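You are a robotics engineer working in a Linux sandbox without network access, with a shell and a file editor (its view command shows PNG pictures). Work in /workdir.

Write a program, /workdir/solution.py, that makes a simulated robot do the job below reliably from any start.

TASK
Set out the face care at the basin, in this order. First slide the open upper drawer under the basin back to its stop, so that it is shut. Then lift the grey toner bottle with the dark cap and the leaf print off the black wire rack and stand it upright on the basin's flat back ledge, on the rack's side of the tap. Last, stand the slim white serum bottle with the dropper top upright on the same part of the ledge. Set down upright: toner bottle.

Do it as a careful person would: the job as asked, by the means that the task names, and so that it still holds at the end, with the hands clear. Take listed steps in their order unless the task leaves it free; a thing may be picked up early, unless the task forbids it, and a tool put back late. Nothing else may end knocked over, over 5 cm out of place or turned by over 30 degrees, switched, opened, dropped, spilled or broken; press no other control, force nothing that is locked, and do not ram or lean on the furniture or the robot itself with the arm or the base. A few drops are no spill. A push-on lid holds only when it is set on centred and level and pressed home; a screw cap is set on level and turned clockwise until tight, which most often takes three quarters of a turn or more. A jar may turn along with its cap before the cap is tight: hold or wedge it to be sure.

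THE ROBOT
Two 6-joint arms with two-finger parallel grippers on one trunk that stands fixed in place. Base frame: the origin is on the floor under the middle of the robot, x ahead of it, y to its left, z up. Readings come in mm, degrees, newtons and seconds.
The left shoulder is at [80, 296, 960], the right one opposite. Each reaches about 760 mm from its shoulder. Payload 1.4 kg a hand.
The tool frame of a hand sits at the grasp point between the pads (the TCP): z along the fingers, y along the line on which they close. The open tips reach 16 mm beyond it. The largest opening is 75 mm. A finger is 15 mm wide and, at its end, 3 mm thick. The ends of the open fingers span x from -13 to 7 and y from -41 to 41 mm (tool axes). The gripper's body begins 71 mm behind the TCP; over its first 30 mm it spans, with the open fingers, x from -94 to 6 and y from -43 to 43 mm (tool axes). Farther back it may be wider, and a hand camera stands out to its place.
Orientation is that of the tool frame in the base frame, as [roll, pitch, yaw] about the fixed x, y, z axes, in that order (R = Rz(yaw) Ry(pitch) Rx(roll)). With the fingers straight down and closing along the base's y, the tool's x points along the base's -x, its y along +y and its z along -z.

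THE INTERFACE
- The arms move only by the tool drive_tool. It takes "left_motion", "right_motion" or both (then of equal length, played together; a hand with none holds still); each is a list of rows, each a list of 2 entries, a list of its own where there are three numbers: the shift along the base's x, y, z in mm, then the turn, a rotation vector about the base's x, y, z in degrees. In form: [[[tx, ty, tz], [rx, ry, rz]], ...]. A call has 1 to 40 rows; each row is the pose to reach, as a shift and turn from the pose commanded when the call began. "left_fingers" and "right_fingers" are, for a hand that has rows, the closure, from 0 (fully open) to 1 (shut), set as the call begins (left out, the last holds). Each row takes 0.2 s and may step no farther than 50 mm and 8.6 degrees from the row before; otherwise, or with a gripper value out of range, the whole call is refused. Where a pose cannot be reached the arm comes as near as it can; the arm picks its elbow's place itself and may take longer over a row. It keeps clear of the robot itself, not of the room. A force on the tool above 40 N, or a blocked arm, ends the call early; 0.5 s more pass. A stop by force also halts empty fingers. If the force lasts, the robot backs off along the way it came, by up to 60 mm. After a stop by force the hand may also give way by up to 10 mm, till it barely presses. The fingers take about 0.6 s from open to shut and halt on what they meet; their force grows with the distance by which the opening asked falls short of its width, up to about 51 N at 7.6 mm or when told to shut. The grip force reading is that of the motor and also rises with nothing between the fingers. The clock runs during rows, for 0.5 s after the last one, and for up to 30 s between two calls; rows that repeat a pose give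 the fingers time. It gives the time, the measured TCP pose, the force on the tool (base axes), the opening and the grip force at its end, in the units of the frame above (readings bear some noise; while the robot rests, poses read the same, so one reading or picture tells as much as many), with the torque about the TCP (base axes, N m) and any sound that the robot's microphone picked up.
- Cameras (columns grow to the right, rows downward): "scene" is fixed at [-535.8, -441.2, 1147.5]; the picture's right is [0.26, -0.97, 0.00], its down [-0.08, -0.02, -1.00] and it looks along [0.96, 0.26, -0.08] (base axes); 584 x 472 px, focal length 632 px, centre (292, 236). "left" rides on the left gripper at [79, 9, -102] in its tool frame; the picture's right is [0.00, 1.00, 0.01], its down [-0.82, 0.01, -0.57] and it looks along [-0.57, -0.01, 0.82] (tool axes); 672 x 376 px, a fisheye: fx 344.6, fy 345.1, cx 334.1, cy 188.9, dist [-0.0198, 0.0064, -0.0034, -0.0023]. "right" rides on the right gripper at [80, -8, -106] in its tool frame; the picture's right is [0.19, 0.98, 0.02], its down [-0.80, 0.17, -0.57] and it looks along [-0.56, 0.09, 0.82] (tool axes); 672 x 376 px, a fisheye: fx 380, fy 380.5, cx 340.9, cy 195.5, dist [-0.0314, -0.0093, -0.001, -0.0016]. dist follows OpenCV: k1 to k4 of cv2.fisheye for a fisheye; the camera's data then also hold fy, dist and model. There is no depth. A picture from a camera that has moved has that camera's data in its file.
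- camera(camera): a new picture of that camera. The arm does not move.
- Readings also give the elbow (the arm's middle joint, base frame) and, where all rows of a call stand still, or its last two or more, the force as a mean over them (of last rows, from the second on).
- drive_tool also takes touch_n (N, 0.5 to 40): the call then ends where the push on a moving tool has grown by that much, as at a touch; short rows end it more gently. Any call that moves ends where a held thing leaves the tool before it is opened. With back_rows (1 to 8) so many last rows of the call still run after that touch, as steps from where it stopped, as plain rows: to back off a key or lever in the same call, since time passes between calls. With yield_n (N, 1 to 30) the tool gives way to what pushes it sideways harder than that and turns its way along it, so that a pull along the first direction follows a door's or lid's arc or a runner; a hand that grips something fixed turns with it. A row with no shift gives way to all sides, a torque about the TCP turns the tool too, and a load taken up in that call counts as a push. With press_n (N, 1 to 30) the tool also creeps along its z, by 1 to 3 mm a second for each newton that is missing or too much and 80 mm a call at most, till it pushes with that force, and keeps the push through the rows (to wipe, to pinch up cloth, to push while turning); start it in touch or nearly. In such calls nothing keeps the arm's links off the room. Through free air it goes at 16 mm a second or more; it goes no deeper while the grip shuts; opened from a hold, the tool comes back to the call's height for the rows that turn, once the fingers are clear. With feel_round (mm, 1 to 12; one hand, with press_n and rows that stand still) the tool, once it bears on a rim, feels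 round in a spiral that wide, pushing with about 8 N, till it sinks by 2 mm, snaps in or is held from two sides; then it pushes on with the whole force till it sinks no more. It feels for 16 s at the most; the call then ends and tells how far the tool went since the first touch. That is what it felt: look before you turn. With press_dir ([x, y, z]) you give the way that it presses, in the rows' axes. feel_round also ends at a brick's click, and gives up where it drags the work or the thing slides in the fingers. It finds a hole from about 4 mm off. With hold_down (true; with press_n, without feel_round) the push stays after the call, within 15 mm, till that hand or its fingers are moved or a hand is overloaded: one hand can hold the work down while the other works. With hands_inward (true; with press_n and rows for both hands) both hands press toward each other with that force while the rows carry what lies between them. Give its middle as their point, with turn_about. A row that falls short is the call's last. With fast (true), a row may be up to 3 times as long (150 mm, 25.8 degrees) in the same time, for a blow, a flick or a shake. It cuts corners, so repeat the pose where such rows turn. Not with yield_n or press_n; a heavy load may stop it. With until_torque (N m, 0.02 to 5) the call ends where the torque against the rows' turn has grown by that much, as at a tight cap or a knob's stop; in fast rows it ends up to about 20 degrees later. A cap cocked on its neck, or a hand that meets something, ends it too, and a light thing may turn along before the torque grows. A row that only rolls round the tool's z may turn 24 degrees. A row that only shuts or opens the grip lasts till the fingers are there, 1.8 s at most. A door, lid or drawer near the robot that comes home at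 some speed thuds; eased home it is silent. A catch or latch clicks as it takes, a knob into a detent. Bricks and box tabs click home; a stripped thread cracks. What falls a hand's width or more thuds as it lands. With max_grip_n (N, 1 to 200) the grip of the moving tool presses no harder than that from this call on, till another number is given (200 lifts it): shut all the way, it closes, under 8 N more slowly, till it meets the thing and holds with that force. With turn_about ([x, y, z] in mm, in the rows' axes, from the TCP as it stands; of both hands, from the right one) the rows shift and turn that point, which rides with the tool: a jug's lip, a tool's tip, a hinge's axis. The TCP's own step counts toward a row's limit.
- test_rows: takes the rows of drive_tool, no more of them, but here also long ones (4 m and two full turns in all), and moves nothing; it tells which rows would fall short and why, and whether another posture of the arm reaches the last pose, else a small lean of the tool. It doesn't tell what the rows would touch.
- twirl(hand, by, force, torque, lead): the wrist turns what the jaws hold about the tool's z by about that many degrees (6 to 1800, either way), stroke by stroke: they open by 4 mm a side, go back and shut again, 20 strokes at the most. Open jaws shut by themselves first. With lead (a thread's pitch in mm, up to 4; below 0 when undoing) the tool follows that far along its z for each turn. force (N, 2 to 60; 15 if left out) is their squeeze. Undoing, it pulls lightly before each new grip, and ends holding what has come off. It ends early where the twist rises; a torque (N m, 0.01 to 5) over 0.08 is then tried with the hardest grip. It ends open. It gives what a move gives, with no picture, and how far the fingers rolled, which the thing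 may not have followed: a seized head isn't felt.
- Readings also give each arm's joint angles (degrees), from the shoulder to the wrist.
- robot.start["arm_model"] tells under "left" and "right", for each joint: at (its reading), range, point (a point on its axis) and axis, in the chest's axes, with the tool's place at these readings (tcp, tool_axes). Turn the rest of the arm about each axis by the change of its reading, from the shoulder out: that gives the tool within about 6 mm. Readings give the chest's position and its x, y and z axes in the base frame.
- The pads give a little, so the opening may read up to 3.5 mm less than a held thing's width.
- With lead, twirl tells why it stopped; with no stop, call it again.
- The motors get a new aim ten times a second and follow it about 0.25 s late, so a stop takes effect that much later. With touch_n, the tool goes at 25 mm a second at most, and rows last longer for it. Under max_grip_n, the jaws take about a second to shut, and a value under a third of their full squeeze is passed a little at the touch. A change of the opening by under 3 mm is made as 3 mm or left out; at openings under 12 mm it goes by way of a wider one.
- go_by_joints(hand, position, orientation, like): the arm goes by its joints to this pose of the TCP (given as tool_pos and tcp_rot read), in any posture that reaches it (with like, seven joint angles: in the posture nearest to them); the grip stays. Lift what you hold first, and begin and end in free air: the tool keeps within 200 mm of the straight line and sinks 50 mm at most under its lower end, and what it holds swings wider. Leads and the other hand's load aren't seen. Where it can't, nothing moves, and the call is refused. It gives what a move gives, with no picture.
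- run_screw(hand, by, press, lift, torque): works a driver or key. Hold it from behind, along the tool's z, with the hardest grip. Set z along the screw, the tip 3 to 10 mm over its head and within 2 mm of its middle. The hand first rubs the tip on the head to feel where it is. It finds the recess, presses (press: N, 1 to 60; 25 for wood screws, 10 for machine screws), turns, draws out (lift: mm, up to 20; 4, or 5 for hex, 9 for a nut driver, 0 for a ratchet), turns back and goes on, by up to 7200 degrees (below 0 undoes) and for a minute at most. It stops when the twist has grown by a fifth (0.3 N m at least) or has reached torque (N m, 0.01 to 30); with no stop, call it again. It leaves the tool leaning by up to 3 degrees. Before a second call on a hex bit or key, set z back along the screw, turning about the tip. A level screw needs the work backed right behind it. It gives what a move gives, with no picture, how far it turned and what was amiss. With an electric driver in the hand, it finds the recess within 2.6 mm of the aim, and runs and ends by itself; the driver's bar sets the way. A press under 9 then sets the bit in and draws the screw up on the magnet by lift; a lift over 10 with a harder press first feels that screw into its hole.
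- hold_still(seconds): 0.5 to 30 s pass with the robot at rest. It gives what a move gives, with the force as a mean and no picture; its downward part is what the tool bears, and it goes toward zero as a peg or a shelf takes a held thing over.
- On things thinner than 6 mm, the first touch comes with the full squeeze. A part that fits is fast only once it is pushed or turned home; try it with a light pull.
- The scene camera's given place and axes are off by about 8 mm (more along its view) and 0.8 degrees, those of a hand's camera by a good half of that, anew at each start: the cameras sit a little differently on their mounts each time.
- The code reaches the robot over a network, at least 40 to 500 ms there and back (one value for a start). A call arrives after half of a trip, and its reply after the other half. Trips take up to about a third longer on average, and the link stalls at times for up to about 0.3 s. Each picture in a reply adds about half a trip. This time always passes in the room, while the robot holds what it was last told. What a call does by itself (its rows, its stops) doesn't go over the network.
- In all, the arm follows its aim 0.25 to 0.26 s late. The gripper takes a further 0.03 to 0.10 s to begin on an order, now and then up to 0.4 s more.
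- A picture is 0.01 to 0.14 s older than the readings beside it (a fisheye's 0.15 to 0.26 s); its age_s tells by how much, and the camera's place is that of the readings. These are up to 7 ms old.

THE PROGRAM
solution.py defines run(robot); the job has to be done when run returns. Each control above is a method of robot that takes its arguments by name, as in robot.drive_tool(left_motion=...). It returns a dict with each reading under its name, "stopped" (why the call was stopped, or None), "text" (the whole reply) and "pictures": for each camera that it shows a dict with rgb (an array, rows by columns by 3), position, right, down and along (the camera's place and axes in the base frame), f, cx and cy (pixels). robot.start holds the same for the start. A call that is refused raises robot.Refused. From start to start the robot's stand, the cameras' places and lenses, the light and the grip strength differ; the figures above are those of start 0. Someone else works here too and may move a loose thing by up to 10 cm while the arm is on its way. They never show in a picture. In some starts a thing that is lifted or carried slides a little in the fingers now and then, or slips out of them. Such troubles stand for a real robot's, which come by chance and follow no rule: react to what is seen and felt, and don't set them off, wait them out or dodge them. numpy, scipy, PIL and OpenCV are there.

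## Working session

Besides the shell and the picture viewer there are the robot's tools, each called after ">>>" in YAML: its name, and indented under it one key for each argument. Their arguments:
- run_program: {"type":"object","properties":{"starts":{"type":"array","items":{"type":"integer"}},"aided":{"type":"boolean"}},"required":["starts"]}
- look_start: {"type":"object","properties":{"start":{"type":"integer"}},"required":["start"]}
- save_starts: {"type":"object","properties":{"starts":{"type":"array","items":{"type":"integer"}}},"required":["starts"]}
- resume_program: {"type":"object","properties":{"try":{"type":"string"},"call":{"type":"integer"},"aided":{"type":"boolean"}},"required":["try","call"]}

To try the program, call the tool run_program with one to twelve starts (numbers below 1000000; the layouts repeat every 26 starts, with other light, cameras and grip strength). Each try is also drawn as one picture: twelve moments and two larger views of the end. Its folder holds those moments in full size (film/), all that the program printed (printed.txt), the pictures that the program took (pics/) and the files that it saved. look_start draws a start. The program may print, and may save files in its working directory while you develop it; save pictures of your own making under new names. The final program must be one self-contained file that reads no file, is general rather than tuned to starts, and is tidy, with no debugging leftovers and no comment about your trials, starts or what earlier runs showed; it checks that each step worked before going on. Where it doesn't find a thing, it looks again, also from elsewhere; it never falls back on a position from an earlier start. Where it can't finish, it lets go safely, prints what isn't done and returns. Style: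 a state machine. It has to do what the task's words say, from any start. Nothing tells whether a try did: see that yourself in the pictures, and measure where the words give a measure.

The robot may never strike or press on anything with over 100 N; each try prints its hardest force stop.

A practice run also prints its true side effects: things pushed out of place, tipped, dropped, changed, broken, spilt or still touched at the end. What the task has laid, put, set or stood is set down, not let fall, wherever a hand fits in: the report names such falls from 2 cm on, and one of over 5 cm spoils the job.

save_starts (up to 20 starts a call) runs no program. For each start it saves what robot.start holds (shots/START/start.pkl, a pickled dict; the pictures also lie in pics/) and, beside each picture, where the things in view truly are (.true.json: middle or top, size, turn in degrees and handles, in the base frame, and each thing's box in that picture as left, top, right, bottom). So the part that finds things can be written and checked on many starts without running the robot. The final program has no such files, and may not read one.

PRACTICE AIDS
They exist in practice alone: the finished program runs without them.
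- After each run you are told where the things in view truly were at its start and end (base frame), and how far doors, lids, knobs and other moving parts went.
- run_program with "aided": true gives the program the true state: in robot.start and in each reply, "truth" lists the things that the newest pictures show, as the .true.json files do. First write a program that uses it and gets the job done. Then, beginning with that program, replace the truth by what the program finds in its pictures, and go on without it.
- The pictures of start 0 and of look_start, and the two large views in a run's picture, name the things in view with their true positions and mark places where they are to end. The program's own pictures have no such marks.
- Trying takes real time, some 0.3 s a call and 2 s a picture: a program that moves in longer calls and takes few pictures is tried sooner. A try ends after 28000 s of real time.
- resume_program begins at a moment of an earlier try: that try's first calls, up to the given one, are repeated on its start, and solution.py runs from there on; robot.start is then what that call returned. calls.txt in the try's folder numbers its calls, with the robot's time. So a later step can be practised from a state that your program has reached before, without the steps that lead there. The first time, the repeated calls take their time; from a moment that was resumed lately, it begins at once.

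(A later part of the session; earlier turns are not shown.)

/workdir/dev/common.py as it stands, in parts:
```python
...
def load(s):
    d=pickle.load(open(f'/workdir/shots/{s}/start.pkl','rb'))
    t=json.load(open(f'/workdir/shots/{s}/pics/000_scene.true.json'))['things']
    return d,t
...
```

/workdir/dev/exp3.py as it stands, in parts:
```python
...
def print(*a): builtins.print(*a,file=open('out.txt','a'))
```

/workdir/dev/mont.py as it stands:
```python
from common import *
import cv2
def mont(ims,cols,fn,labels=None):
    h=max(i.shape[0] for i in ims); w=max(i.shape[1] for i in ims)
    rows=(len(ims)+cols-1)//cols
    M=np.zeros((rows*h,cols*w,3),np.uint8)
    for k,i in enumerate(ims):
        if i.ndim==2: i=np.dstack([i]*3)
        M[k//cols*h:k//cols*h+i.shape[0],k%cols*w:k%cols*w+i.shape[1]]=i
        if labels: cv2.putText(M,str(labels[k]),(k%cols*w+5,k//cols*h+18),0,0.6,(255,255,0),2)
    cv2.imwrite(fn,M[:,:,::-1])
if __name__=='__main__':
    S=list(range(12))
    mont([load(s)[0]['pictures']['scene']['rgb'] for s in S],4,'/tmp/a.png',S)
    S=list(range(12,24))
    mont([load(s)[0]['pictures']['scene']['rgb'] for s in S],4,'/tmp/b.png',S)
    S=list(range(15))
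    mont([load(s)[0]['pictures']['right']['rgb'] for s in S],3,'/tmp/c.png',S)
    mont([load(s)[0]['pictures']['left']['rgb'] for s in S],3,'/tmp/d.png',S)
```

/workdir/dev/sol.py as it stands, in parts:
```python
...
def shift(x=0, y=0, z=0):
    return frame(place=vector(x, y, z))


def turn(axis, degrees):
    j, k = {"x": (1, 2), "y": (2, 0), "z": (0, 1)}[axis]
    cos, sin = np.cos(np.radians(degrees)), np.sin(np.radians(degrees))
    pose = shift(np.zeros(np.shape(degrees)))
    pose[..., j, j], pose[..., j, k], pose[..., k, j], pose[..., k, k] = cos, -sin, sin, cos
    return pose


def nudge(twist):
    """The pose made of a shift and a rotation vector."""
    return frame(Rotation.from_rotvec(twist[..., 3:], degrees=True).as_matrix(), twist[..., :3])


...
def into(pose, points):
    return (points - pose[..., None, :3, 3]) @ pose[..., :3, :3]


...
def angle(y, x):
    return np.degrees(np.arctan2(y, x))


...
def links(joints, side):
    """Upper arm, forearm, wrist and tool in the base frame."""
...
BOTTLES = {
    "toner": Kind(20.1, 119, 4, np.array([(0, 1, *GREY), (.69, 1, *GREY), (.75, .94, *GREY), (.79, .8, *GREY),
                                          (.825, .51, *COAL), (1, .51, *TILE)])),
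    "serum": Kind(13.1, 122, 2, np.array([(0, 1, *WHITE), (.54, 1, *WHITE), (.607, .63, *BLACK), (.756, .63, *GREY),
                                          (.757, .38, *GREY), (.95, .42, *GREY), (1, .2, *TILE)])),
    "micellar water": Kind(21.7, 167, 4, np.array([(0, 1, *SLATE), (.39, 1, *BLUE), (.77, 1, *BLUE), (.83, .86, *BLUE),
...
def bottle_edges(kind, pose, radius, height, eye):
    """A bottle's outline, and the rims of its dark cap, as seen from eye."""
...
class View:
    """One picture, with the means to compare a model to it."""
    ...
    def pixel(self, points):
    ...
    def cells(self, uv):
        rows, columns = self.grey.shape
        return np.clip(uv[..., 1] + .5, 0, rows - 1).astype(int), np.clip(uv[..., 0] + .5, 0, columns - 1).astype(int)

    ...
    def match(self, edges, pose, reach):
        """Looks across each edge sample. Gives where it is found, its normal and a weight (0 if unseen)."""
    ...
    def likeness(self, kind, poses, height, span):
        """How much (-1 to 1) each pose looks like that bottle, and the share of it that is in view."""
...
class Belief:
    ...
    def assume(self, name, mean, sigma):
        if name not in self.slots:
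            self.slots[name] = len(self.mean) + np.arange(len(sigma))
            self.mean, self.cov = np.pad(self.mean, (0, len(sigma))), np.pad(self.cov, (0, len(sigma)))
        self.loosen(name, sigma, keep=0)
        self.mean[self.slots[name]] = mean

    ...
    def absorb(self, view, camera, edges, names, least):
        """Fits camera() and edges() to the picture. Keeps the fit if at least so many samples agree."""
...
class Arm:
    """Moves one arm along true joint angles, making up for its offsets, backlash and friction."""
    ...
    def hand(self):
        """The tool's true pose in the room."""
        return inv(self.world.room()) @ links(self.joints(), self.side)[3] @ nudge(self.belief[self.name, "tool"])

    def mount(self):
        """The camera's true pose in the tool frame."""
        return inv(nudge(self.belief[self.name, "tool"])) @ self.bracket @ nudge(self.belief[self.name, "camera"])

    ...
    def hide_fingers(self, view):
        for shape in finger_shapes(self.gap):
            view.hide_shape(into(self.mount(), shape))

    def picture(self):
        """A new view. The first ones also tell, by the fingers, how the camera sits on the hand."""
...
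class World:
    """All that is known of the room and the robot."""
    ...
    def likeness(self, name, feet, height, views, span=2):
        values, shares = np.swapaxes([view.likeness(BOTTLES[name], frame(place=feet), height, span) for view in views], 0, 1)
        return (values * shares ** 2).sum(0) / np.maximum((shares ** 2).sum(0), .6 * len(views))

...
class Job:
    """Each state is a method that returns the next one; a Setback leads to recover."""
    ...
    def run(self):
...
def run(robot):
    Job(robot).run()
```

View /tmp/a.png

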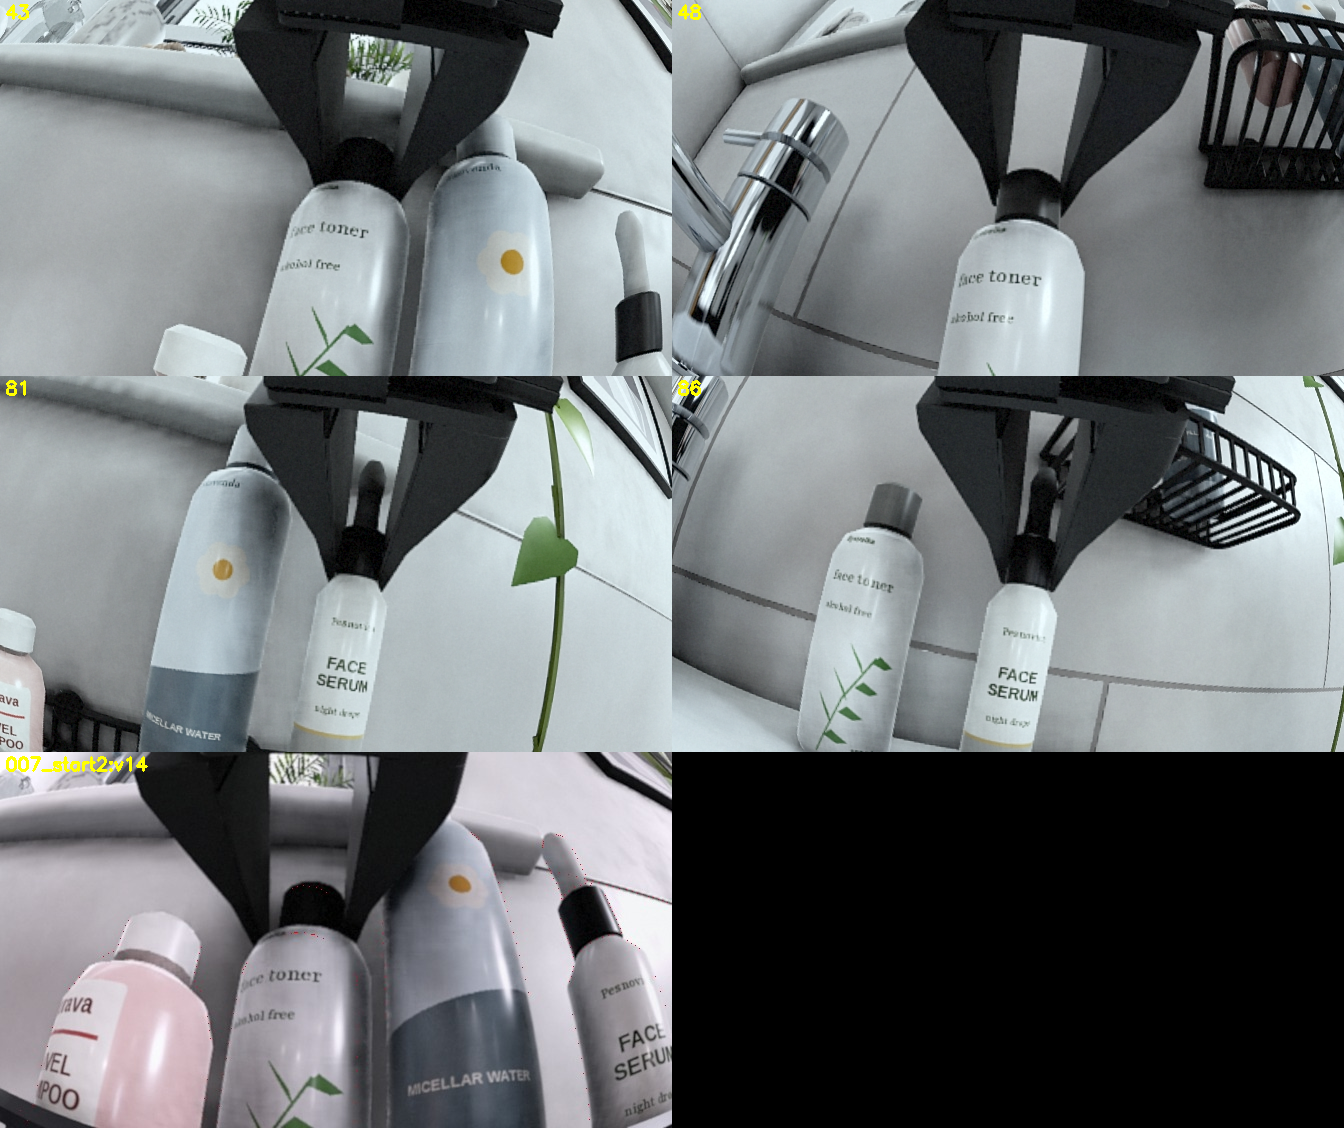

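```bash
cd /workdir/dev && cat > tj.py <<'E'
import pickle,numpy as np,sys
np.set_printoptions(precision=2,suppress=True,linewidth=200)
J=pickle.load(open(f'../runs/{sys.argv[1]}/jl.pkl','rb'))
for c,q0,g,q1,d,way,sag,fr in J:
    if int(sys.argv[2])<=c<=int(sys.argv[3]):
        print(c,' | '.join('%6.2f %6.2f d%5.2f s%5.2f f%4.2f'%(g[j]-q0[j],q1[j]-q0[j],d[j],sag[j],fr[j]) for j in (0,1,2,3)))
E
python tj.py 008_start0 27 49; python tj.py 008_start0 65 76
```

```text
27 -14.77 -14.76 d-0.24 s-0.09 f0.15 |  -4.49  -4.36 d-0.52 s-0.08 f0.44 |  25.97  25.64 d 0.48 s 0.07 f0.41 | -85.16 -84.87 d-0.46 s-0.07 f0.40
29  -6.15  -6.17 d-0.21 s-0.07 f0.14 |   6.59   6.63 d 0.32 s-0.11 f0.43 |  -6.88  -7.03 d-0.20 s 0.17 f0.37 |  -0.41  -1.02 d 0.18 s 0.43 f0.25
30   0.03  -0.05 d-0.16 s-0.07 f0.14 |  -0.04   0.04 d 0.28 s-0.11 f0.43 |   0.15   0.34 d 0.35 s 0.04 f0.31 |   0.61   0.53 d 0.77 s 0.50 f0.28
33  -2.74  -2.77 d-0.18 s-0.05 f0.13 |   3.43   3.21 d 0.54 s 0.04 f0.49 |  -4.01  -3.36 d-0.92 s-0.42 f0.51 |   0.42   0.48 d 0.71 s 0.45 f0.26
34   0.03  -0.05 d-0.13 s-0.05 f0.13 |   0.22   0.20 d 0.55 s 0.05 f0.50 |  -0.65  -1.04 d-0.53 s-0.15 f0.39 |  -0.06   0.27 d-0.14 s 0.22 f0.36
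35   0.08  -0.05 d 0.21 s 0.04 f0.17 |   0.01   0.04 d 0.51 s 0.05 f0.50 |   0.39   0.09 d 0.54 s 0.06 f0.48 |  -0.33  -0.39 d-0.08 s 0.26 f0.34
36   0.13   0.07 d 0.26 s 0.08 f0.18 |  -0.03   0.12 d 0.39 s 0.05 f0.50 |   0.29   0.49 d 0.35 s-0.07 f0.42 |   0.06   0.22 d 0.44 s 0.15 f0.29
38  -2.02  -1.89 d-0.23 s-0.01 f0.22 |   2.85   2.89 d 0.51 s 0.03 f0.49 |  -3.97  -4.21 d-0.26 s 0.09 f0.35 |   0.45   1.11 d-0.22 s-0.47 f0.25
41  -0.00  -0.15 d-0.11 s-0.01 f0.22 |  -1.29  -0.38 d-1.37 s-0.61 f0.76 |  -6.52  -5.70 d-1.07 s-0.48 f0.59 |   7.81   8.58 d-0.99 s-1.24 f0.25
42   0.15   0.13 d 0.23 s 0.00 f0.23 |  -0.91  -0.99 d-1.29 s-0.55 f0.74 |  -0.82  -0.78 d-1.11 s-0.51 f0.61 |  -0.77  -0.34 d-1.93 s-1.55 f0.38
44   3.93   3.96 d 0.19 s-0.02 f0.22 |   5.35   5.39 d 0.14 s-0.58 f0.72 |  -6.70  -6.35 d-1.46 s-0.75 f0.71 |   1.41   0.59 d-0.34 s-0.97 f0.63
45   0.02  -0.06 d-0.16 s 0.03 f0.19 |  -1.34  -1.42 d 0.22 s-0.52 f0.75 |  -1.59  -1.66 d-1.39 s-0.70 f0.69 |   3.19   4.01 d-1.16 s-1.54 f0.38
46   8.82   8.77 d 0.28 s 0.07 f0.21 |  22.88  22.69 d 0.42 s-0.39 f0.81 |  14.62  14.33 d-1.10 s-0.50 f0.60 | -38.05 -37.37 d-2.61 s-2.02 f0.59
47  -3.04  -3.05 d-0.12 s 0.08 f0.21 |  -4.28  -4.06 d-1.42 s-0.60 f0.83 |   8.37   8.49 d-0.02 s-0.58 f0.56 |  -4.34  -5.35 d-1.60 s-1.31 f0.28
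49  -0.00  -0.02 d-0.11 s 0.08 f0.21 |   1.38   0.87 d 0.74 s-0.60 f0.83 |   0.34  -0.07 d 0.40 s-0.58 f0.56 |  -1.72  -2.20 d-1.12 s-1.31 f0.28
65  -3.34  -3.48 d-0.15 s 0.02 f0.17 |   1.82   1.63 d 0.63 s 0.02 f0.61 |   0.42   1.04 d-0.07 s-0.31 f0.24 |  -5.33  -5.90 d-0.20 s 0.05 f0.25
66   0.14   0.02 d 0.30 s 0.10 f0.20 |   0.20   0.44 d 0.39 s-0.15 f0.53 |  -0.61  -0.71 d-0.45 s-0.21 f0.24 |   0.57   0.99 d-0.12 s-0.37 f0.25
67   0.12   0.33 d 0.10 s-0.04 f0.14 |  -0.24  -0.05 d-0.88 s-0.28 f0.59 |   0.10   0.08 d 0.05 s-0.20 f0.25 |  -0.42  -0.41 d-0.63 s-0.38 f0.25
69  -2.67  -2.67 d-0.18 s-0.04 f0.14 |   1.55   1.41 d 0.45 s-0.18 f0.63 |   0.13  -0.16 d 0.35 s 0.01 f0.34 |  -3.98  -3.95 d-0.65 s-0.39 f0.26
70   0.00   0.01 d-0.19 s-0.04 f0.14 |   0.14   0.26 d 0.34 s-0.26 f0.60 |   0.29   0.24 d 0.40 s 0.05 f0.35 |  -0.02  -0.56 d-0.09 s-0.39 f0.26
71  -0.01  -0.03 d-0.16 s-0.04 f0.14 |  -0.11  -0.01 d-0.96 s-0.33 f0.63 |   0.05   0.06 d 0.40 s 0.05 f0.35 |   0.54   0.42 d-0.02 s-0.31 f0.29
73   0.04  -0.06 d-0.10 s-0.04 f0.14 |  -0.13  -0.40 d-0.69 s-0.14 f0.55 |  -0.06  -0.17 d-0.19 s 0.12 f0.32 |   0.18   0.27 d-0.11 s-0.38 f0.27
74   0.09   0.03 d 0.17 s 0.01 f0.16 |   0.27   0.14 d 0.54 s-0.05 f0.59 |   0.11   0.05 d 0.50 s 0.16 f0.34 |  -0.09  -0.61 d-0.12 s 0.13 f0.25
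75   0.07   0.17 d 0.07 s-0.06 f0.13 |   0.13   0.38 d 0.29 s-0.22 f0.52 |   0.06   0.39 d 0.17 s-0.07 f0.24 |   0.52   0.86 d 0.04 s-0.21 f0.25
76  -0.10  -0.10 d-0.20 s-0.07 f0.13 |  -0.24  -0.39 d-0.59 s-0.12 f0.47 |  -0.33   0.00 d-0.64 s-0.30 f0.34 |  -0.34  -0.73 d-0.06 s 0.19 f0.25
```

```bash
cd /workdir/dev && cat > tj2.py <<'E'
import pickle,numpy as np,sys,glob,re
from sol import *
np.set_printoptions(precision=2,suppress=True,linewidth=200)
D=[]
for r in sorted(glob.glob('../runs/008_*')):
    J=pickle.load(open(r+'/jl.pkl','rb')); info={}
    for l in open(r+'/out.txt'):
        m=re.match(r' (\d+) t\d+ ([lr]) .* g ([0-9.]+)',l)
        if m: info[int(m[1])]=(m[2],float(m[3]),'slid' in l,st)
        elif not l.startswith(' '): st=l.strip()
    for c,q0,g,q1,d,way,sag,fr in J:
        s,gap,held,st=info[c]; side=1 if s=='r' else -1
        lev=(links(q1+np.eye(6),side)[3]-links(q1,side)[3])[:,2,3]
        D.append((r+s,c,q0,g,q1,d,way,lev*(0 if not held else 1 if gap>19 else .35),st))
pickle.dump(D,open('/tmp/D.pkl','wb'))
ok=[d for d in D if d[8] not in('set_down','push_drawer')]
for j in range(6):
    for lo,hi in ((.05,.3),(.3,1),(1,5),(5,200)):
        S=[d for d in ok if lo<abs(d[3][j]-d[2][j])<hi]
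        A=np.array([(1,d[6][j],d[7][j]) for d in S]); b=np.array([d[5][j] for d in S])
        x=np.linalg.lstsq(A,b,rcond=None)[0]; print(j,(lo,hi),len(S),x,'res %.2f'%np.std(b-A@x),'now %.2f'%np.sqrt(np.mean([(d[3][j]-d[4][j])**2 for d in S])))
E
python tj2.py
```

```text
0 (0.05, 0.3) 47 [0.12 0.21 0.  ] res 0.33 now 0.10
0 (0.3, 1) 10 [0.39 0.22 0.  ] res 0.54 now 0.23
0 (1, 5) 64 [0.07 0.18 0.  ] res 0.32 now 0.13
0 (5, 200) 79 [0.06 0.18 0.  ] res 0.29 now 0.18
1 (0.05, 0.3) 54 [-0.03  0.64  0.05] res 0.31 now 0.22
1 (0.3, 1) 24 [0.67 0.57 0.12] res 0.79 now 0.29
1 (1, 5) 53 [1.64 0.09 0.21] res 2.48 now 1.61
1 (5, 200) 105 [0.35 0.64 0.08] res 0.94 now 1.24
2 (0.05, 0.3) 30 [-0.07  0.4   0.08] res 0.15 now 0.20
2 (0.3, 1) 45 [-0.7   0.21  0.03] res 1.20 now 0.49
2 (1, 5) 41 [-1.35 -0.21 -0.04] res 2.08 now 1.70
2 (5, 200) 125 [-1.61  0.66 -0.14] res 3.68 now 3.03
3 (0.05, 0.3) 27 [-0.02  0.27  0.44] res 0.33 now 0.35
3 (0.3, 1) 55 [0.83 0.03 0.66] res 1.82 now 0.48
3 (1, 5) 43 [1.23 0.45 0.73] res 1.99 now 0.65
3 (5, 200) 118 [1.66 0.46 1.01] res 3.78 now 1.98
4 (0.05, 0.3) 50 [0.1  0.23 0.78] res 0.31 now 0.23
4 (0.3, 1) 25 [0.07 0.21 1.37] res 0.31 now 0.26
4 (1, 5) 48 [0.07 0.33 1.46] res 0.35 now 0.26
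4 (5, 200) 95 [0.05 0.4  0.81] res 0.22 now 0.30
5 (0.05, 0.3) 62 [0.13 0.17 4.73] res 0.52 now 0.24
5 (0.3, 1) 40 [ 0.45  0.32 -9.71] res 1.04 now 0.41
5 (1, 5) 26 [ 1.04  0.71 -0.83] res 1.58 now 0.63
5 (5, 200) 87 [ 0.12  0.25 76.27] res 0.55 now 0.44
```

```bash
cd /workdir/dev && python - <<'E'
import pickle,numpy as np
np.set_printoptions(precision=1,suppress=True,linewidth=200)
D=pickle.load(open('/tmp/D.pkl','rb'))
for d in D:
    if abs(d[5]).max()>2.8: print(d[0][12:],d[1],d[8],'goal',d[3],'d',d[5],'miss',d[3]-d[4])
E
```

```text
start0r 14 push_drawer goal [ 59.   72.7  80.5  35.7 159.7  54.6] d [-1.1 -1.   0.2  1.   3.2 -0.6] miss [-0.1 -0.4  0.7 -0.6  0.4 -0.8]
start0r 15 push_drawer goal [ 57.4  71.1  84.2  29.2 159.9  49.9] d [-1.  -1.1  0.4  1.2  3.7 -0.7] miss [ 0.  -0.1  0.2  0.2  0.6 -0.1]
start12r 63 approach goal [  0.5  40.4  29.2  95.3 159.2  74. ] d [-0.1  4.3 -7.8  7.9  0.5  2.1] miss [ 0.3  3.5 -6.7  6.8  0.1  1.3]
start12r 64 approach goal [  0.5  40.4  29.2  95.3 159.2  74. ] d [  0.9   7.8 -14.5  14.7   0.5   3.4] miss [ 0.5  3.4 -6.7  6.8  0.1  1.3]
start12r 65 approach goal [  0.5  40.4  29.2  95.3 159.2  74. ] d [  1.2  11.8 -24.4  21.2   0.5   5.4] miss [  0.4   4.  -10.    6.5   0.    2.1]
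start12r 66 approach goal [  0.5  40.4  29.2  95.3 159.2  74. ] d [  1.4   9.7 -19.4  18.7   0.4   6.2] miss [  0.2   6.6 -12.7   6.6  -0.1   0.8]
start12r 67 approach goal [  0.5  40.4  29.2  95.3 159.2  74. ] d [ 1.4  4.9 -9.7 11.8 -0.1  4.6] miss [ -0.    7.6 -15.7   6.    0.2  -1.6]
start12r 69 approach goal [ -5.2  31.7  49.4  70.5 157.1  59.7] d [  1.    4.9 -10.7  10.8   0.2   3.2] miss [ 0.2 -4.6 10.2 -5.9  0.2 -1.1]
start12r 70 approach goal [ -5.2  31.7  49.4  70.5 157.1  59.7] d [  1.3   9.  -17.2  14.2   0.7   3. ] miss [-0.2 -5.9 14.  -7.1 -0.  -0.2]
start12r 71 approach goal [ -5.2  31.7  49.4  70.5 157.1  59.7] d [  1.    5.7 -11.6  10.6   0.7   2.6] miss [ 0.  -8.1 15.4 -8.6 -0.  -0.4]
start12r 72 approach goal [ -5.2  31.7  49.4  70.5 157.1  59.7] d [ 1.   3.1 -7.4  9.   0.7  3. ] miss [ 0.1 -2.6  4.2 -1.7 -0.   0.3]
start12r 75 approach goal [ -8.4  29.9  55.3  60.4 155.5  53.1] d [ 1.   2.  -5.3  7.4  0.5  2.2] miss [ 0.  -1.1  2.1 -1.5  0.3 -0.8]
start12r 76 approach goal [ -8.4  29.9  55.3  60.4 155.5  53.1] d [ 1.   1.2 -3.9  6.4  1.   2. ] miss [ 0.1 -0.7  1.4 -1.1  0.2 -0.2]
start12r 78 approach goal [-10.8  29.4  58.5  53.6 154.   48.5] d [ 0.9  0.8 -2.8  4.9  0.8  1. ] miss [-0.1 -0.4  1.1 -1.5  0.2 -1. ]
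start12r 80 approach goal [-10.8  29.3  58.6  53.6 154.   48.5] d [ 1.   0.8 -3.2  5.9  1.1  1.6] miss [ 0.  -0.1 -0.4  1.  -0.   0.5]
start12r 81 approach goal [-10.8  29.3  58.6  53.6 154.   48.5] d [ 0.9  0.8 -4.   6.4  1.1  2.2] miss [ 0.   0.   0.3 -0.4 -0.   0.1]
start12r 82 approach goal [-10.8  29.3  58.6  53.6 154.   48.5] d [ 1.   0.8 -3.1  6.   1.   2.3] miss [ 0.   0.1 -0.1  0.2 -0.1  0.1]
start12r 84 take goal [-10.9  33.7  43.1  64.4 154.   48.7] d [ 1.   3.  -6.1  7.2  1.   1.8] miss [-0.   0.6 -2.   0.7 -0.1 -0.2]
start12r 85 take goal [-10.9  33.7  43.1  64.4 154.   48.7] d [ 1.   2.6 -5.6  6.4  0.8  1.2] miss [-0.  -0.4  0.5 -0.8  0.1 -0.5]
start12r 86 take goal [-10.9  33.7  43.1  64.4 154.   48.7] d [ 1.   1.6 -5.6  6.9  1.2  1.6] miss [ 0.   0.4 -1.2  1.1  0.1  0.5]
start12r 87 take goal [-10.9  33.7  43.1  64.4 154.   48.7] d [ 1.   2.9 -6.6  7.5  1.3  2.3] miss [ 0.   0.1 -0.5  0.1  0.1  0.1]
start12r 89 carry goal [ -7.9  14.8  67.3  51.7 150.2  39.9] d [ 1.7  0.6 -3.4  5.5  1.4  1.5] miss [ 0.4 -1.   2.4 -1.5  0.6 -0.2]
start12r 90 carry goal [  5.6  35.8  43.9  53.5 149.9  39.3] d [ 1.5  3.4 -7.2  6.6  1.3  0.9] miss [-0.2  1.2 -2.3 -0.3 -0.1 -0.6]
start12r 91 carry goal [  5.2  35.8  83.1  13.1 149.2  38. ] d [ 1.   1.2 -2.3  4.6  1.4  1. ] miss [-0.1 -2.2  3.4 -0.8 -0.   0.1]
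start12r 92 carry goal [  1.6  39.1  78.8  15.8 150.2  39.9] d [ 1.   1.4 -3.2  5.2  1.8  1.4] miss [-0.   0.2  0.5 -0.9  0.1 -0.4]
start12r 94 carry goal [  1.6  39.1  78.8  15.8 150.2  39.9] d [ 1.   1.2 -2.1  4.3  1.8  0.6] miss [-0.  -0.1  0.   0.  -0.1 -0.2]
start12r 95 set_down goal [  1.6  39.8  80.   14.  150.3  40.1] d [ 1.   1.3 -2.1  4.3  1.8  0.7] miss [ 0.1  0.  -0.1  0.   0.   0.2]
start12r 96 set_down goal [  1.6  40.   80.3  13.5 150.3  40.1] d [ 1.5  1.3 -2.1  4.5  1.8  1.3] miss [-0.   0.1 -0.1  0.3  0.   0.1]
start12r 97 set_down goal [  1.6  40.2  80.7  12.9 150.3  40.1] d [ 1.4  1.2 -1.8  4.1  1.7  1.3] miss [-0.1 -0.   0.3 -0.2 -0.  -0. ]
start12r 98 set_down goal [  1.6  40.4  81.   12.3 150.3  40.1] d [ 1.   1.4 -2.1  5.5  1.4  1.5] miss [ 0.   0.2 -0.   1.2 -0.4  0.2]
start12r 99 set_down goal [  1.6  40.7  81.4  11.8 150.3  40.1] d [ 1.   1.6 -2.1  6.6  0.9  1.7] miss [ 0.   0.4 -0.   1.4 -0.5  0.4]
start12r 103 set_down goal [  9.2  35.2  77.7  32.  155.2  52.6] d [ 1.4  1.  -4.6  7.8  1.3  3. ] miss [-0.1  0.3 -1.4  2.6 -0.5  1.7]
start12r 104 check_bottle goal [  3.8  10.2 109.8  17.7 123.   51. ] d [ 1.4 -0.2 -1.2  3.   0.8  0.3] miss [ 0.4 -1.2  2.  -3.3 -0.3 -2.7]
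start7r 96 set_down goal [-27.8  57.7  36.4  90.7 160.   94.4] d [ 0.4  3.6 -7.6  6.5 -0.3  2.5] miss [ 0.2  2.5 -5.4  4.6 -0.3  1.1]
```

```bash
cd /workdir/dev && python - <<'E'
import pickle,glob
R=pickle.load(open('../runs/008_start12/rec.pkl','rb'))
print(R[63][2]['text'][:1500]); print(R[63][2].keys())
for r in sorted(glob.glob('../runs/008*')):
    R=pickle.load(open(r+'/rec.pkl','rb'))
    for i,(n,k,x) in enumerate(R):
        if n=='drive_tool':
            l=x['text'].split('\n')[0]
            if not l.startswith('time') and len(l)>30: print(r[8:],i,l[:230])
E
sed -n '/ 6[0-9] t/p' ../runs/008_start12/out.txt | cut -c1-110
```

```text
time: 177.1
left_tool_pos: [387.6, 222.2, 886.9]
left_tcp_rot: [-179.5, 0.1, -180.0]
left_force: [-0.6, -1.2, -0.2]
left_moment: [0.01, -0.02, -0.01]
left_finger_gap: 75.1
left_finger_force: 0.1
left_joint angles: [11.6, 26.1, 0.0, 93.7, 59.9, 89.6, 11.7]
left_elbow: [193.8, 272.1, 1196.9]
right_tool_pos: [507.0, -435.9, 1134.0]
right_tcp_rot: [165.6, 70.2, 83.0]
right_force: [-6.7, -3.6, -5.0]
right_moment: [0.12, -0.25, 0.04]
right_finger_gap: 74.5
right_finger_force: 0.1
right_joint angles: [0.6, 37.0, 0.0, 36.2, 85.9, 159.4, 72.9]
right_elbow: [238.9, -298.0, 1170.9]
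right joints allow a turn about the tool's z of: [40.0, 0.0]
chest position: [-0.1, -0.1, 960.0]
chest axes: [[1.0, 0.0, 0.0], [0.0, 1.0, 0.0], [0.0, 0.0, 1.0]]
dict_keys(['stopped', 'text', 'time', 'left_tool_pos', 'left_tcp_rot', 'left_force', 'left_moment', 'left_finger_gap', 'left_finger_force', 'left_joint angles', 'left_elbow', 'right_tool_pos', 'right_tcp_rot', 'right_force', 'right_moment', 'right_finger_gap', 'right_finger_force', 'right_joint angles', 'right_elbow', "right joints allow a turn about the tool's z of", 'chest position', 'chest axes', 'truth', 'pictures'])
 61 t169 r 26 [61.6 -159.9 252.1 80.8 31.2 10.1] F [5.7 -0.6 -3.8] g 74.50 
 63 t177 r 20 [112.9 -62.9 277.9 57. 19.7 2.5] F [7.4 -1.6 -5. ] g 74.50 
 64 t178 r 2 [114.2 -62.1 277.9 56.8 19.7 2.5] F [5.5 -1.6 -3.2] g 74.50 
 65 t179 r 2 [117.8 -66. 267.1 55.8 20. -1.5] F [-6.1 3.5 2.1] g 74.50 
 66 t181 r 3 [123.5 -72.2 273.7 55.9 19.8 -0.3] F [-6.6 3.1 4.3] g 74.50 
 67 t182 r 3 [125.6 -77.4 266.3 55.4 20.4 -0.6] F [-4.5 3.7 1.7] g 74.50 
 69 t187 r 10 [134.6 -26.1 272. 55.8 20.3 0.9] F [-6.5 3.3 3.8] g 74.50 
```

```bash
cd /workdir/dev && cat > tj3.py <<'E'
import pickle,numpy as np,itertools
np.set_printoptions(precision=2,suppress=True,linewidth=200)
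D=pickle.load(open('/tmp/D.pkl','rb'))
ok=[d for d in D if d[8] not in('set_down','push_drawer') and not ('start12' in d[0] and d[1]>=63) and not ('start7' in d[0] and d[1]>=96)]
for j in range(6):
    for lo,hi in ((.05,.4),(.4,3),(3,200),(.05,200)):
        S=[d for d in ok if lo<abs(d[3][j]-d[2][j])<hi]
        A=np.array([(1,d[6][j],d[7][j],abs(d[7][j])*d[6][j]) for d in S]); b=np.array([d[5][j] for d in S])
        x=np.linalg.lstsq(A,b,rcond=None)[0]; print(j,(lo,hi),len(S),x,'res %.2f'%np.std(b-A@x),'now %.2f'%np.sqrt(np.mean([(d[3][j]-d[4][j])**2 for d in S])))
    res=[]
    for gs,gf in itertools.product((0,.1,.2,.35,.5,.7),(0,.05,.1,.2,.3)):
        st={}; e=[]
        for d,a in zip(S,A):
            s,f=st.get(d[0],(0,0)); l=d[5][j]-a[1:]@x[1:]-s-f*d[6][j]; e.append(l); st[d[0]]=(s+gs*l,f+gf*l*d[6][j])
        res.append((np.sqrt(np.mean(np.square(e))),gs,gf))
    print('   best',np.array(sorted(res)[:3]).ravel(),np.array(res[-1]))
E
python tj3.py
```

```text
0 (0.05, 0.4) 47 [0.02 0.22 0.   0.  ] res 0.10 now 0.10
0 (0.4, 3) 38 [-0.    0.19  0.    0.  ] res 0.09 now 0.12
0 (3, 200) 98 [0.  0.2 0.  0. ] res 0.12 now 0.16
0 (0.05, 200) 183 [0.01 0.2  0.   0.  ] res 0.11 now 0.14
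   best [0.11 0.   0.05 0.11 0.   0.1  0.11 0.1  0.05] [0.14 0.7  0.3 ]
1 (0.05, 0.4) 56 [-0.08  0.59  0.04  0.02] res 0.20 now 0.22
1 (0.4, 3) 40 [0.12 0.47 0.07 0.03] res 0.22 now 0.33
1 (3, 200) 115 [0.07 0.58 0.07 0.03] res 0.22 now 0.31
1 (0.05, 200) 211 [0.03 0.58 0.06 0.02] res 0.22 now 0.29
   best [0.21 0.1  0.05 0.21 0.1  0.   0.21 0.1  0.1 ] [0.26 0.7  0.3 ]
2 (0.05, 0.4) 41 [-0.08  0.46  0.08 -0.02] res 0.17 now 0.26
2 (0.4, 3) 50 [-0.2   0.33  0.06  0.01] res 0.43 now 0.55
2 (3, 200) 124 [-0.17  0.49  0.06  0.02] res 0.33 now 0.46
2 (0.05, 200) 215 [-0.16  0.45  0.06  0.01] res 0.35 now 0.45
   best [0.33 0.2  0.   0.33 0.1  0.   0.33 0.2  0.05] [0.44 0.7  0.3 ]
3 (0.05, 0.4) 35 [ 0.03  0.3   0.49 -0.04] res 0.30 now 0.37
3 (0.4, 3) 64 [0.11 0.25 0.46 0.03] res 0.45 now 0.53
3 (3, 200) 118 [0.04 0.36 0.44 0.07] res 0.41 now 0.63
3 (0.05, 200) 217 [0.05 0.33 0.44 0.04] res 0.42 now 0.57
   best [0.4  0.1  0.   0.41 0.2  0.   0.41 0.1  0.05] [0.53 0.7  0.3 ]
4 (0.05, 0.4) 51 [0.06 0.19 0.55 0.18] res 0.20 now 0.25
4 (0.4, 3) 41 [-0.01  0.28  1.03  0.15] res 0.23 now 0.26
4 (3, 200) 107 [0.04 0.41 0.85 0.03] res 0.19 now 0.30
4 (0.05, 200) 199 [0.02 0.33 0.75 0.07] res 0.22 now 0.28
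   best [0.22 0.   0.   0.22 0.1  0.   0.22 0.1  0.05] [0.27 0.7  0.3 ]
5 (0.05, 0.4) 72 [  0.04   0.26   2.97 -19.2 ] res 0.23 now 0.24
5 (0.4, 3) 30 [ -0.     0.31  -3.59 -38.06] res 0.31 now 0.32
5 (3, 200) 89 [ 0.02  0.3  56.93 13.01] res 0.23 now 0.35
5 (0.05, 200) 191 [  0.03   0.3    8.47 -20.4 ] res 0.26 now 0.31
   best [0.25 0.1  0.   0.26 0.1  0.05 0.26 0.2  0.  ] [0.32 0.7  0.3 ]
```

```bash
cd /workdir/dev && cat > tj4.py <<'E'
import pickle,numpy as np,itertools
np.set_printoptions(precision=2,suppress=True,linewidth=200)
D=pickle.load(open('/tmp/D.pkl','rb'))
ok=[d for d in D if d[8] not in('set_down','push_drawer') and not ('start12' in d[0] and d[1]>=63) and not ('start7' in d[0] and d[1]>=96)]
F=[.2,.58,.45,.33,.33,.3]; C=[0,.06,.06,.45,.7,0]
for j in range(6):
    S=[d for d in ok if .05<abs(d[3][j]-d[2][j])]
    r=np.array([d[5][j]-F[j]*d[6][j]-C[j]*d[7][j] for d in S]); w=np.array([d[6][j] for d in S]); m=np.array([abs(d[3][j]-d[2][j]) for d in S])
    out=[]
    for same in (1,-1):
        for lo,hi in ((0,.5),(.5,2),(2,300)):
            k=(w[1:]*w[:-1]==same)&(m[1:]>lo)&(m[1:]<hi); a,b=r[:-1][k],r[1:][k]; A=np.c_[a,w[1:][k]]; x=np.linalg.lstsq(A,b,rcond=None)[0]
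            out.append('%3d a%5.2f f%5.2f e%.2f'%(k.sum(),*x,np.std(b-A@x)))
    print(j,' | '.join(out))
E
python tj4.py
```

```text
0  18 a 0.63 f-0.04 e0.07 |   8 a 0.33 f 0.01 e0.07 |  58 a-0.09 f 0.01 e0.11 |  30 a 0.41 f 0.04 e0.09 |  10 a 0.16 f-0.03 e0.11 |  58 a-0.10 f-0.02 e0.11
1  35 a 0.53 f-0.00 e0.18 |  15 a 0.05 f 0.18 e0.13 |  63 a 0.53 f-0.04 e0.20 |  25 a 0.34 f 0.08 e0.20 |  11 a-0.15 f-0.00 e0.22 |  61 a 0.01 f 0.10 e0.23
2  22 a 0.32 f-0.04 e0.20 |  18 a 0.33 f-0.21 e0.36 |  53 a 0.43 f 0.05 e0.30 |  27 a 0.39 f-0.03 e0.20 |  13 a 0.87 f-0.21 e0.49 |  81 a 0.36 f 0.12 e0.35
3  23 a 0.63 f-0.18 e0.27 |  19 a 0.58 f-0.16 e0.26 |  56 a 0.16 f 0.08 e0.45 |  22 a 0.19 f-0.02 e0.27 |  29 a 0.52 f-0.06 e0.47 |  67 a-0.13 f 0.12 e0.39
4  24 a 0.59 f-0.13 e0.17 |   5 a 0.38 f-0.20 e0.11 |  57 a 0.25 f 0.08 e0.21 |  36 a 0.13 f-0.09 e0.21 |   9 a 0.43 f 0.00 e0.14 |  67 a 0.11 f 0.08 e0.19
5  27 a 0.86 f-0.09 e0.24 |   7 a 0.39 f 0.07 e0.19 |  42 a-0.06 f-0.02 e0.22 |  53 a 0.22 f-0.15 e0.18 |  10 a 0.51 f-0.08 e0.36 |  51 a-0.07 f 0.03 e0.27
```

```bash
cd /workdir/dev && cp sol.py sol008.py && cat > replay8.py <<'E'
import pickle,sys,copy,numpy as np,time
import sol008 as S
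class Fake:
    Refused=KeyError
    def __init__(s,R): s.R=R; s.i=0; s.start=R[0][2]
    def __getattr__(s,n):
        def f(**k):
            s.i+=1; assert s.R[s.i][0]==n,(s.i,n); return s.R[s.i][2]
        return f
for st in sys.argv[1:]:
    R=pickle.load(open(f'../runs/008_start{st}/rec.pkl','rb')); F=Fake(R); job=S.Job(F); out=[]
    def pic(self,f=S.Arm.picture):
        v=f(self); w=self.world; b=w.belief
        out.append(dict(call=F.i,state=sys._getframe(1).f_code.co_name,state2=sys._getframe(2).f_code.co_name,arm=self.name,ways=[a.way.copy() for a in w.arms],mean=b.mean.copy(),cov=b.cov.copy(),slots=dict(b.slots),floors=dict(w.floors),readings=w.readings,grip=job.grip,todo=list(job.todo),picture=v.picture,start=F.start))
        return v
    old=S.Arm.picture; S.Arm.picture=pic; t=time.time(); job.run(); S.Arm.picture=old
    print(st,F.i,len(R),time.time()-t); pickle.dump(out,open(f'/tmp/snap{st}.pkl','wb'))
E
export OMP_NUM_THREADS=1; (python replay8.py 0 1 2 & python replay8.py 7 12 18; wait) 2>&1 | tail
```

```text
0 100 101 38.3589141368866
1 99 100 36.66652774810791
2 92 93 37.03940391540527
7 99 100 36.64892268180847
12 105 106 39.288440227508545
18 97 98 36.29140305519104
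```

```bash
cd /workdir/dev && cat > thand.py <<'E'
import pickle,sys,numpy as np,cv2,time
from sol import *
from mont import mont
np.set_printoptions(precision=1,suppress=True,linewidth=200)
def world_at(s):
    class R: start=s['start']
    w=World(R); b=w.belief; b.mean,b.cov,b.slots=s['mean'].copy(),s['cov'].copy(),dict(s['slots']); w.floors=dict(s['floors']); w.readings=s['readings']
    for a,way in zip(w.arms,s['ways']): a.way=way
    w.opening=0
    return w,w.arms[s['arm']=='left']
if __name__=='__main__':
  ims=[];lab=[]
  for st in sys.argv[1:]:
    for s in pickle.load(open(f'/tmp/snap{st}.pkl','rb')):
        if s['state'] not in('take','carry'): continue
        w,arm=world_at(s); name=s['todo'][0]; kind=BOTTLES[name]; b=w.belief
        v=View(s['picture']); arm.hide_fingers(v); g=s['grip']
        tool=inv(g); level=tool[2,3]; seat=g@shift(z=level)@turn('z',angle(tool[1,2],tool[0,2]))
        grip=lambda t: seat@nudge(t)@shift(z=-level)
        _,_,r,h=b[name]; v.pose=arm.mount(); rnd=np.random.default_rng(0); sig=np.array([2.5,1,10,1.5,3,.01])
        best=np.zeros((1,6))
        for spread,span in((1,3),(.4,2),(.2,1.2),(.1,.8)):
            T=rnd.choice(best,1500)+spread*sig*rnd.normal(size=(1500,6))
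            m,sh=v.likeness(kind,grip(T),np.full(len(T),h),span); m2=m-.01*((T/sig)**2).sum(1); best=T[np.argsort(-m2)[:20]]
        b.assume('slip',best[0],[2,.7,1.5,1,2.5,.01]); eye=into(grip(best[0]),arm.mount()[:3,3])[0]
        cam=lambda: inv(grip(b['slip']))@arm.mount(); ed=lambda: bottle_edges(kind,np.eye(4),*b[name][2:],eye)
        n=b.absorb(v,cam,ed,['slip',name],20)
        tilt=np.degrees(np.arccos((arm.hand()@grip(b['slip']))[2,2])); tt=[t['tilt'] for t in s['readings']['truth'] if name in t['name']]
        print(st,name,s['state'],'like %.2f %.2f'%(m[m2.argmax()],sh[m2.argmax()]),best[0][:5],'n',n,b['slip'][:5],'tilt %.1f'%tilt,tt)
        im=((v.picture['rgb']/255.)**.7*255).astype(np.uint8); rr,cc=v.cells(v.pixel(into(cam(),ed()[:,:3]))); ok=v.free[rr,cc]>0
        for y,x in zip(rr[ok],cc[ok]): im[y:y+2,x:x+1]=(255,0,0)
        ims.append(im[::-1,::-1][100:,220:450]); lab.append(st+s['state'][0])
  mont(ims,8,'/tmp/a.png',lab)
E
python thand.py 0 1 2 7 12 18
```

```text
0 toner take like 0.85 0.73 [ 5.3  1.1  5.3  1.8 -4. ] n 27 [ 5.8  0.8  5.5  1.  -3.5] tilt 3.3 [0]
0 toner carry like 0.77 0.81 [ -3.1  -1.2 -15.8  -2.7   0.3] n 33 [ -1.5  -1.1 -15.1  -2.7   1.3] tilt 3.1 [5]
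0 serum take like 0.62 0.18 [ 2.1  0.4 26.8 -0.7  1. ] n 23 [ 1.7  0.2 27.4 -0.7  1.3] tilt 1.4 [0]
0 serum carry like 0.86 0.53 [ 1.2  0.  -4.1 -0.2 -2.8] n 38 [ 0.6 -0.3 -3.9 -0.  -1.3] tilt 1.4 [0]
1 toner take like 0.76 0.67 [ 3.9  2.1  3.6  1.9 -3.4] n 20 [ 4.6  1.7  3.9  1.6 -2.7] tilt 2.7 [0]
1 toner carry like 0.68 0.62 [-4.2 -0.2 -1.9  0.3 -0.8] n 26 [-2.5  0.  -1.1  0.7 -2.6] tilt 2.5 [0]
1 serum take like 0.44 0.21 [-2.4 -0.  24.3 -0.6 -0.1] n 21 [-2.5 -0.1 25.  -0.3 -0.6] tilt 0.6 [0]
1 serum carry like 0.71 0.45 [-2.6 -0.2 -1.7 -0.3  0.7] n 24 [-2.  -0.4 -0.5 -0.1 -0.4] tilt 0.3 [0]
2 toner take like 0.75 0.81 [ 3.5  1.2  3.8  0.9 -3.2] n 22 [ 4.5  0.7  3.5  0.8 -3.6] tilt 3.5 [1]
2 toner carry like 0.53 0.77 [-0.9 -0.4 -0.8 -0.2  2.9] n 39 [ 2.1 -0.4 -2.9  0.1  2.8] tilt 2.6 [0]
2 serum take like 0.39 0.42 [-2.6 -0.7  1.8  0.5 -1.8] n 24 [-1.8 -0.7  0.8  0.6 -2.4] tilt 2.2 [0]
2 serum carry like 0.49 0.42 [-2.1  0.1 18.9 -0.8 -0.3] n 29 [-1.6 -0.3 19.3 -0.1 -1. ] tilt 0.9 [0]
7 toner take like 0.71 0.65 [ 1.3  2.2  2.6  0.7 -4.5] n 0 [ 1.3  2.2  2.6  0.7 -4.5] tilt 4.5 [0]
7 toner carry like 0.71 0.65 [-3.7 -0.5 -1.1  0.7 -0.3] n 24 [-1.4 -0.3 -2.   0.5 -1.5] tilt 2.1 [1]
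7 serum take like 0.57 0.17 [-2.1  0.5 26.1 -1.1 -1.6] n 20 [-2.4  0.5 26.4 -0.5 -1.2] tilt 1.3 [0]
7 serum carry like 0.71 0.39 [-2.9  0.2  1.8 -0.1  0.7] n 26 [-2.   0.   0.8 -0.2 -0.2] tilt 0.1 [0]
12 toner take like 0.84 0.62 [-4.3  1.1  0.2 -0.9 -3.6] n 24 [-3.3  0.8 -0.6 -0.6 -4.1] tilt 3.7 [1]
12 toner carry like 0.68 0.67 [-2.8  0.5 -1.7  0.1  1.3] n 32 [-0.9  0.4 -0.7 -0.4  1.6] tilt 2.2 [1]
12 serum take like 0.48 0.18 [ 1.1  0.1 26.2 -0.6  0.6] n 20 [ 0.4 -0.  26.6 -0.5  1.2] tilt 1.6 [1]
12 serum carry like 0.58 0.18 [-5.4 -0.1 21.4 -0.7 -0.8] n 23 [-4.3 -0.2 21.5 -0.4 -2.3] tilt 2.1 [0]
18 toner take like 0.70 0.69 [-3.5  0.7 -0.3 -0.5 -0.3] n 28 [-1.8  0.7 -0.3 -0.2 -1.9] tilt 1.8 [1]
18 toner carry like 0.51 0.71 [-0.6  0.2  1.1  0.4  1.2] n 29 [ 1.9  0.6 -2.4  0.1  1.8] tilt 2.2 [1]
18 serum take like 0.59 0.58 [1.3 0.1 0.1 0.5 1.1] n 37 [ 0.5  0.6  0.4  0.2 -0.3] tilt 0.1 [0]
18 serum carry like 0.72 0.51 [-0.  -2.  -1.   2.9  2.8] n 20 [ 0.4 -1.9 -0.8  3.1  4.1] tilt 5.7 [0]
```

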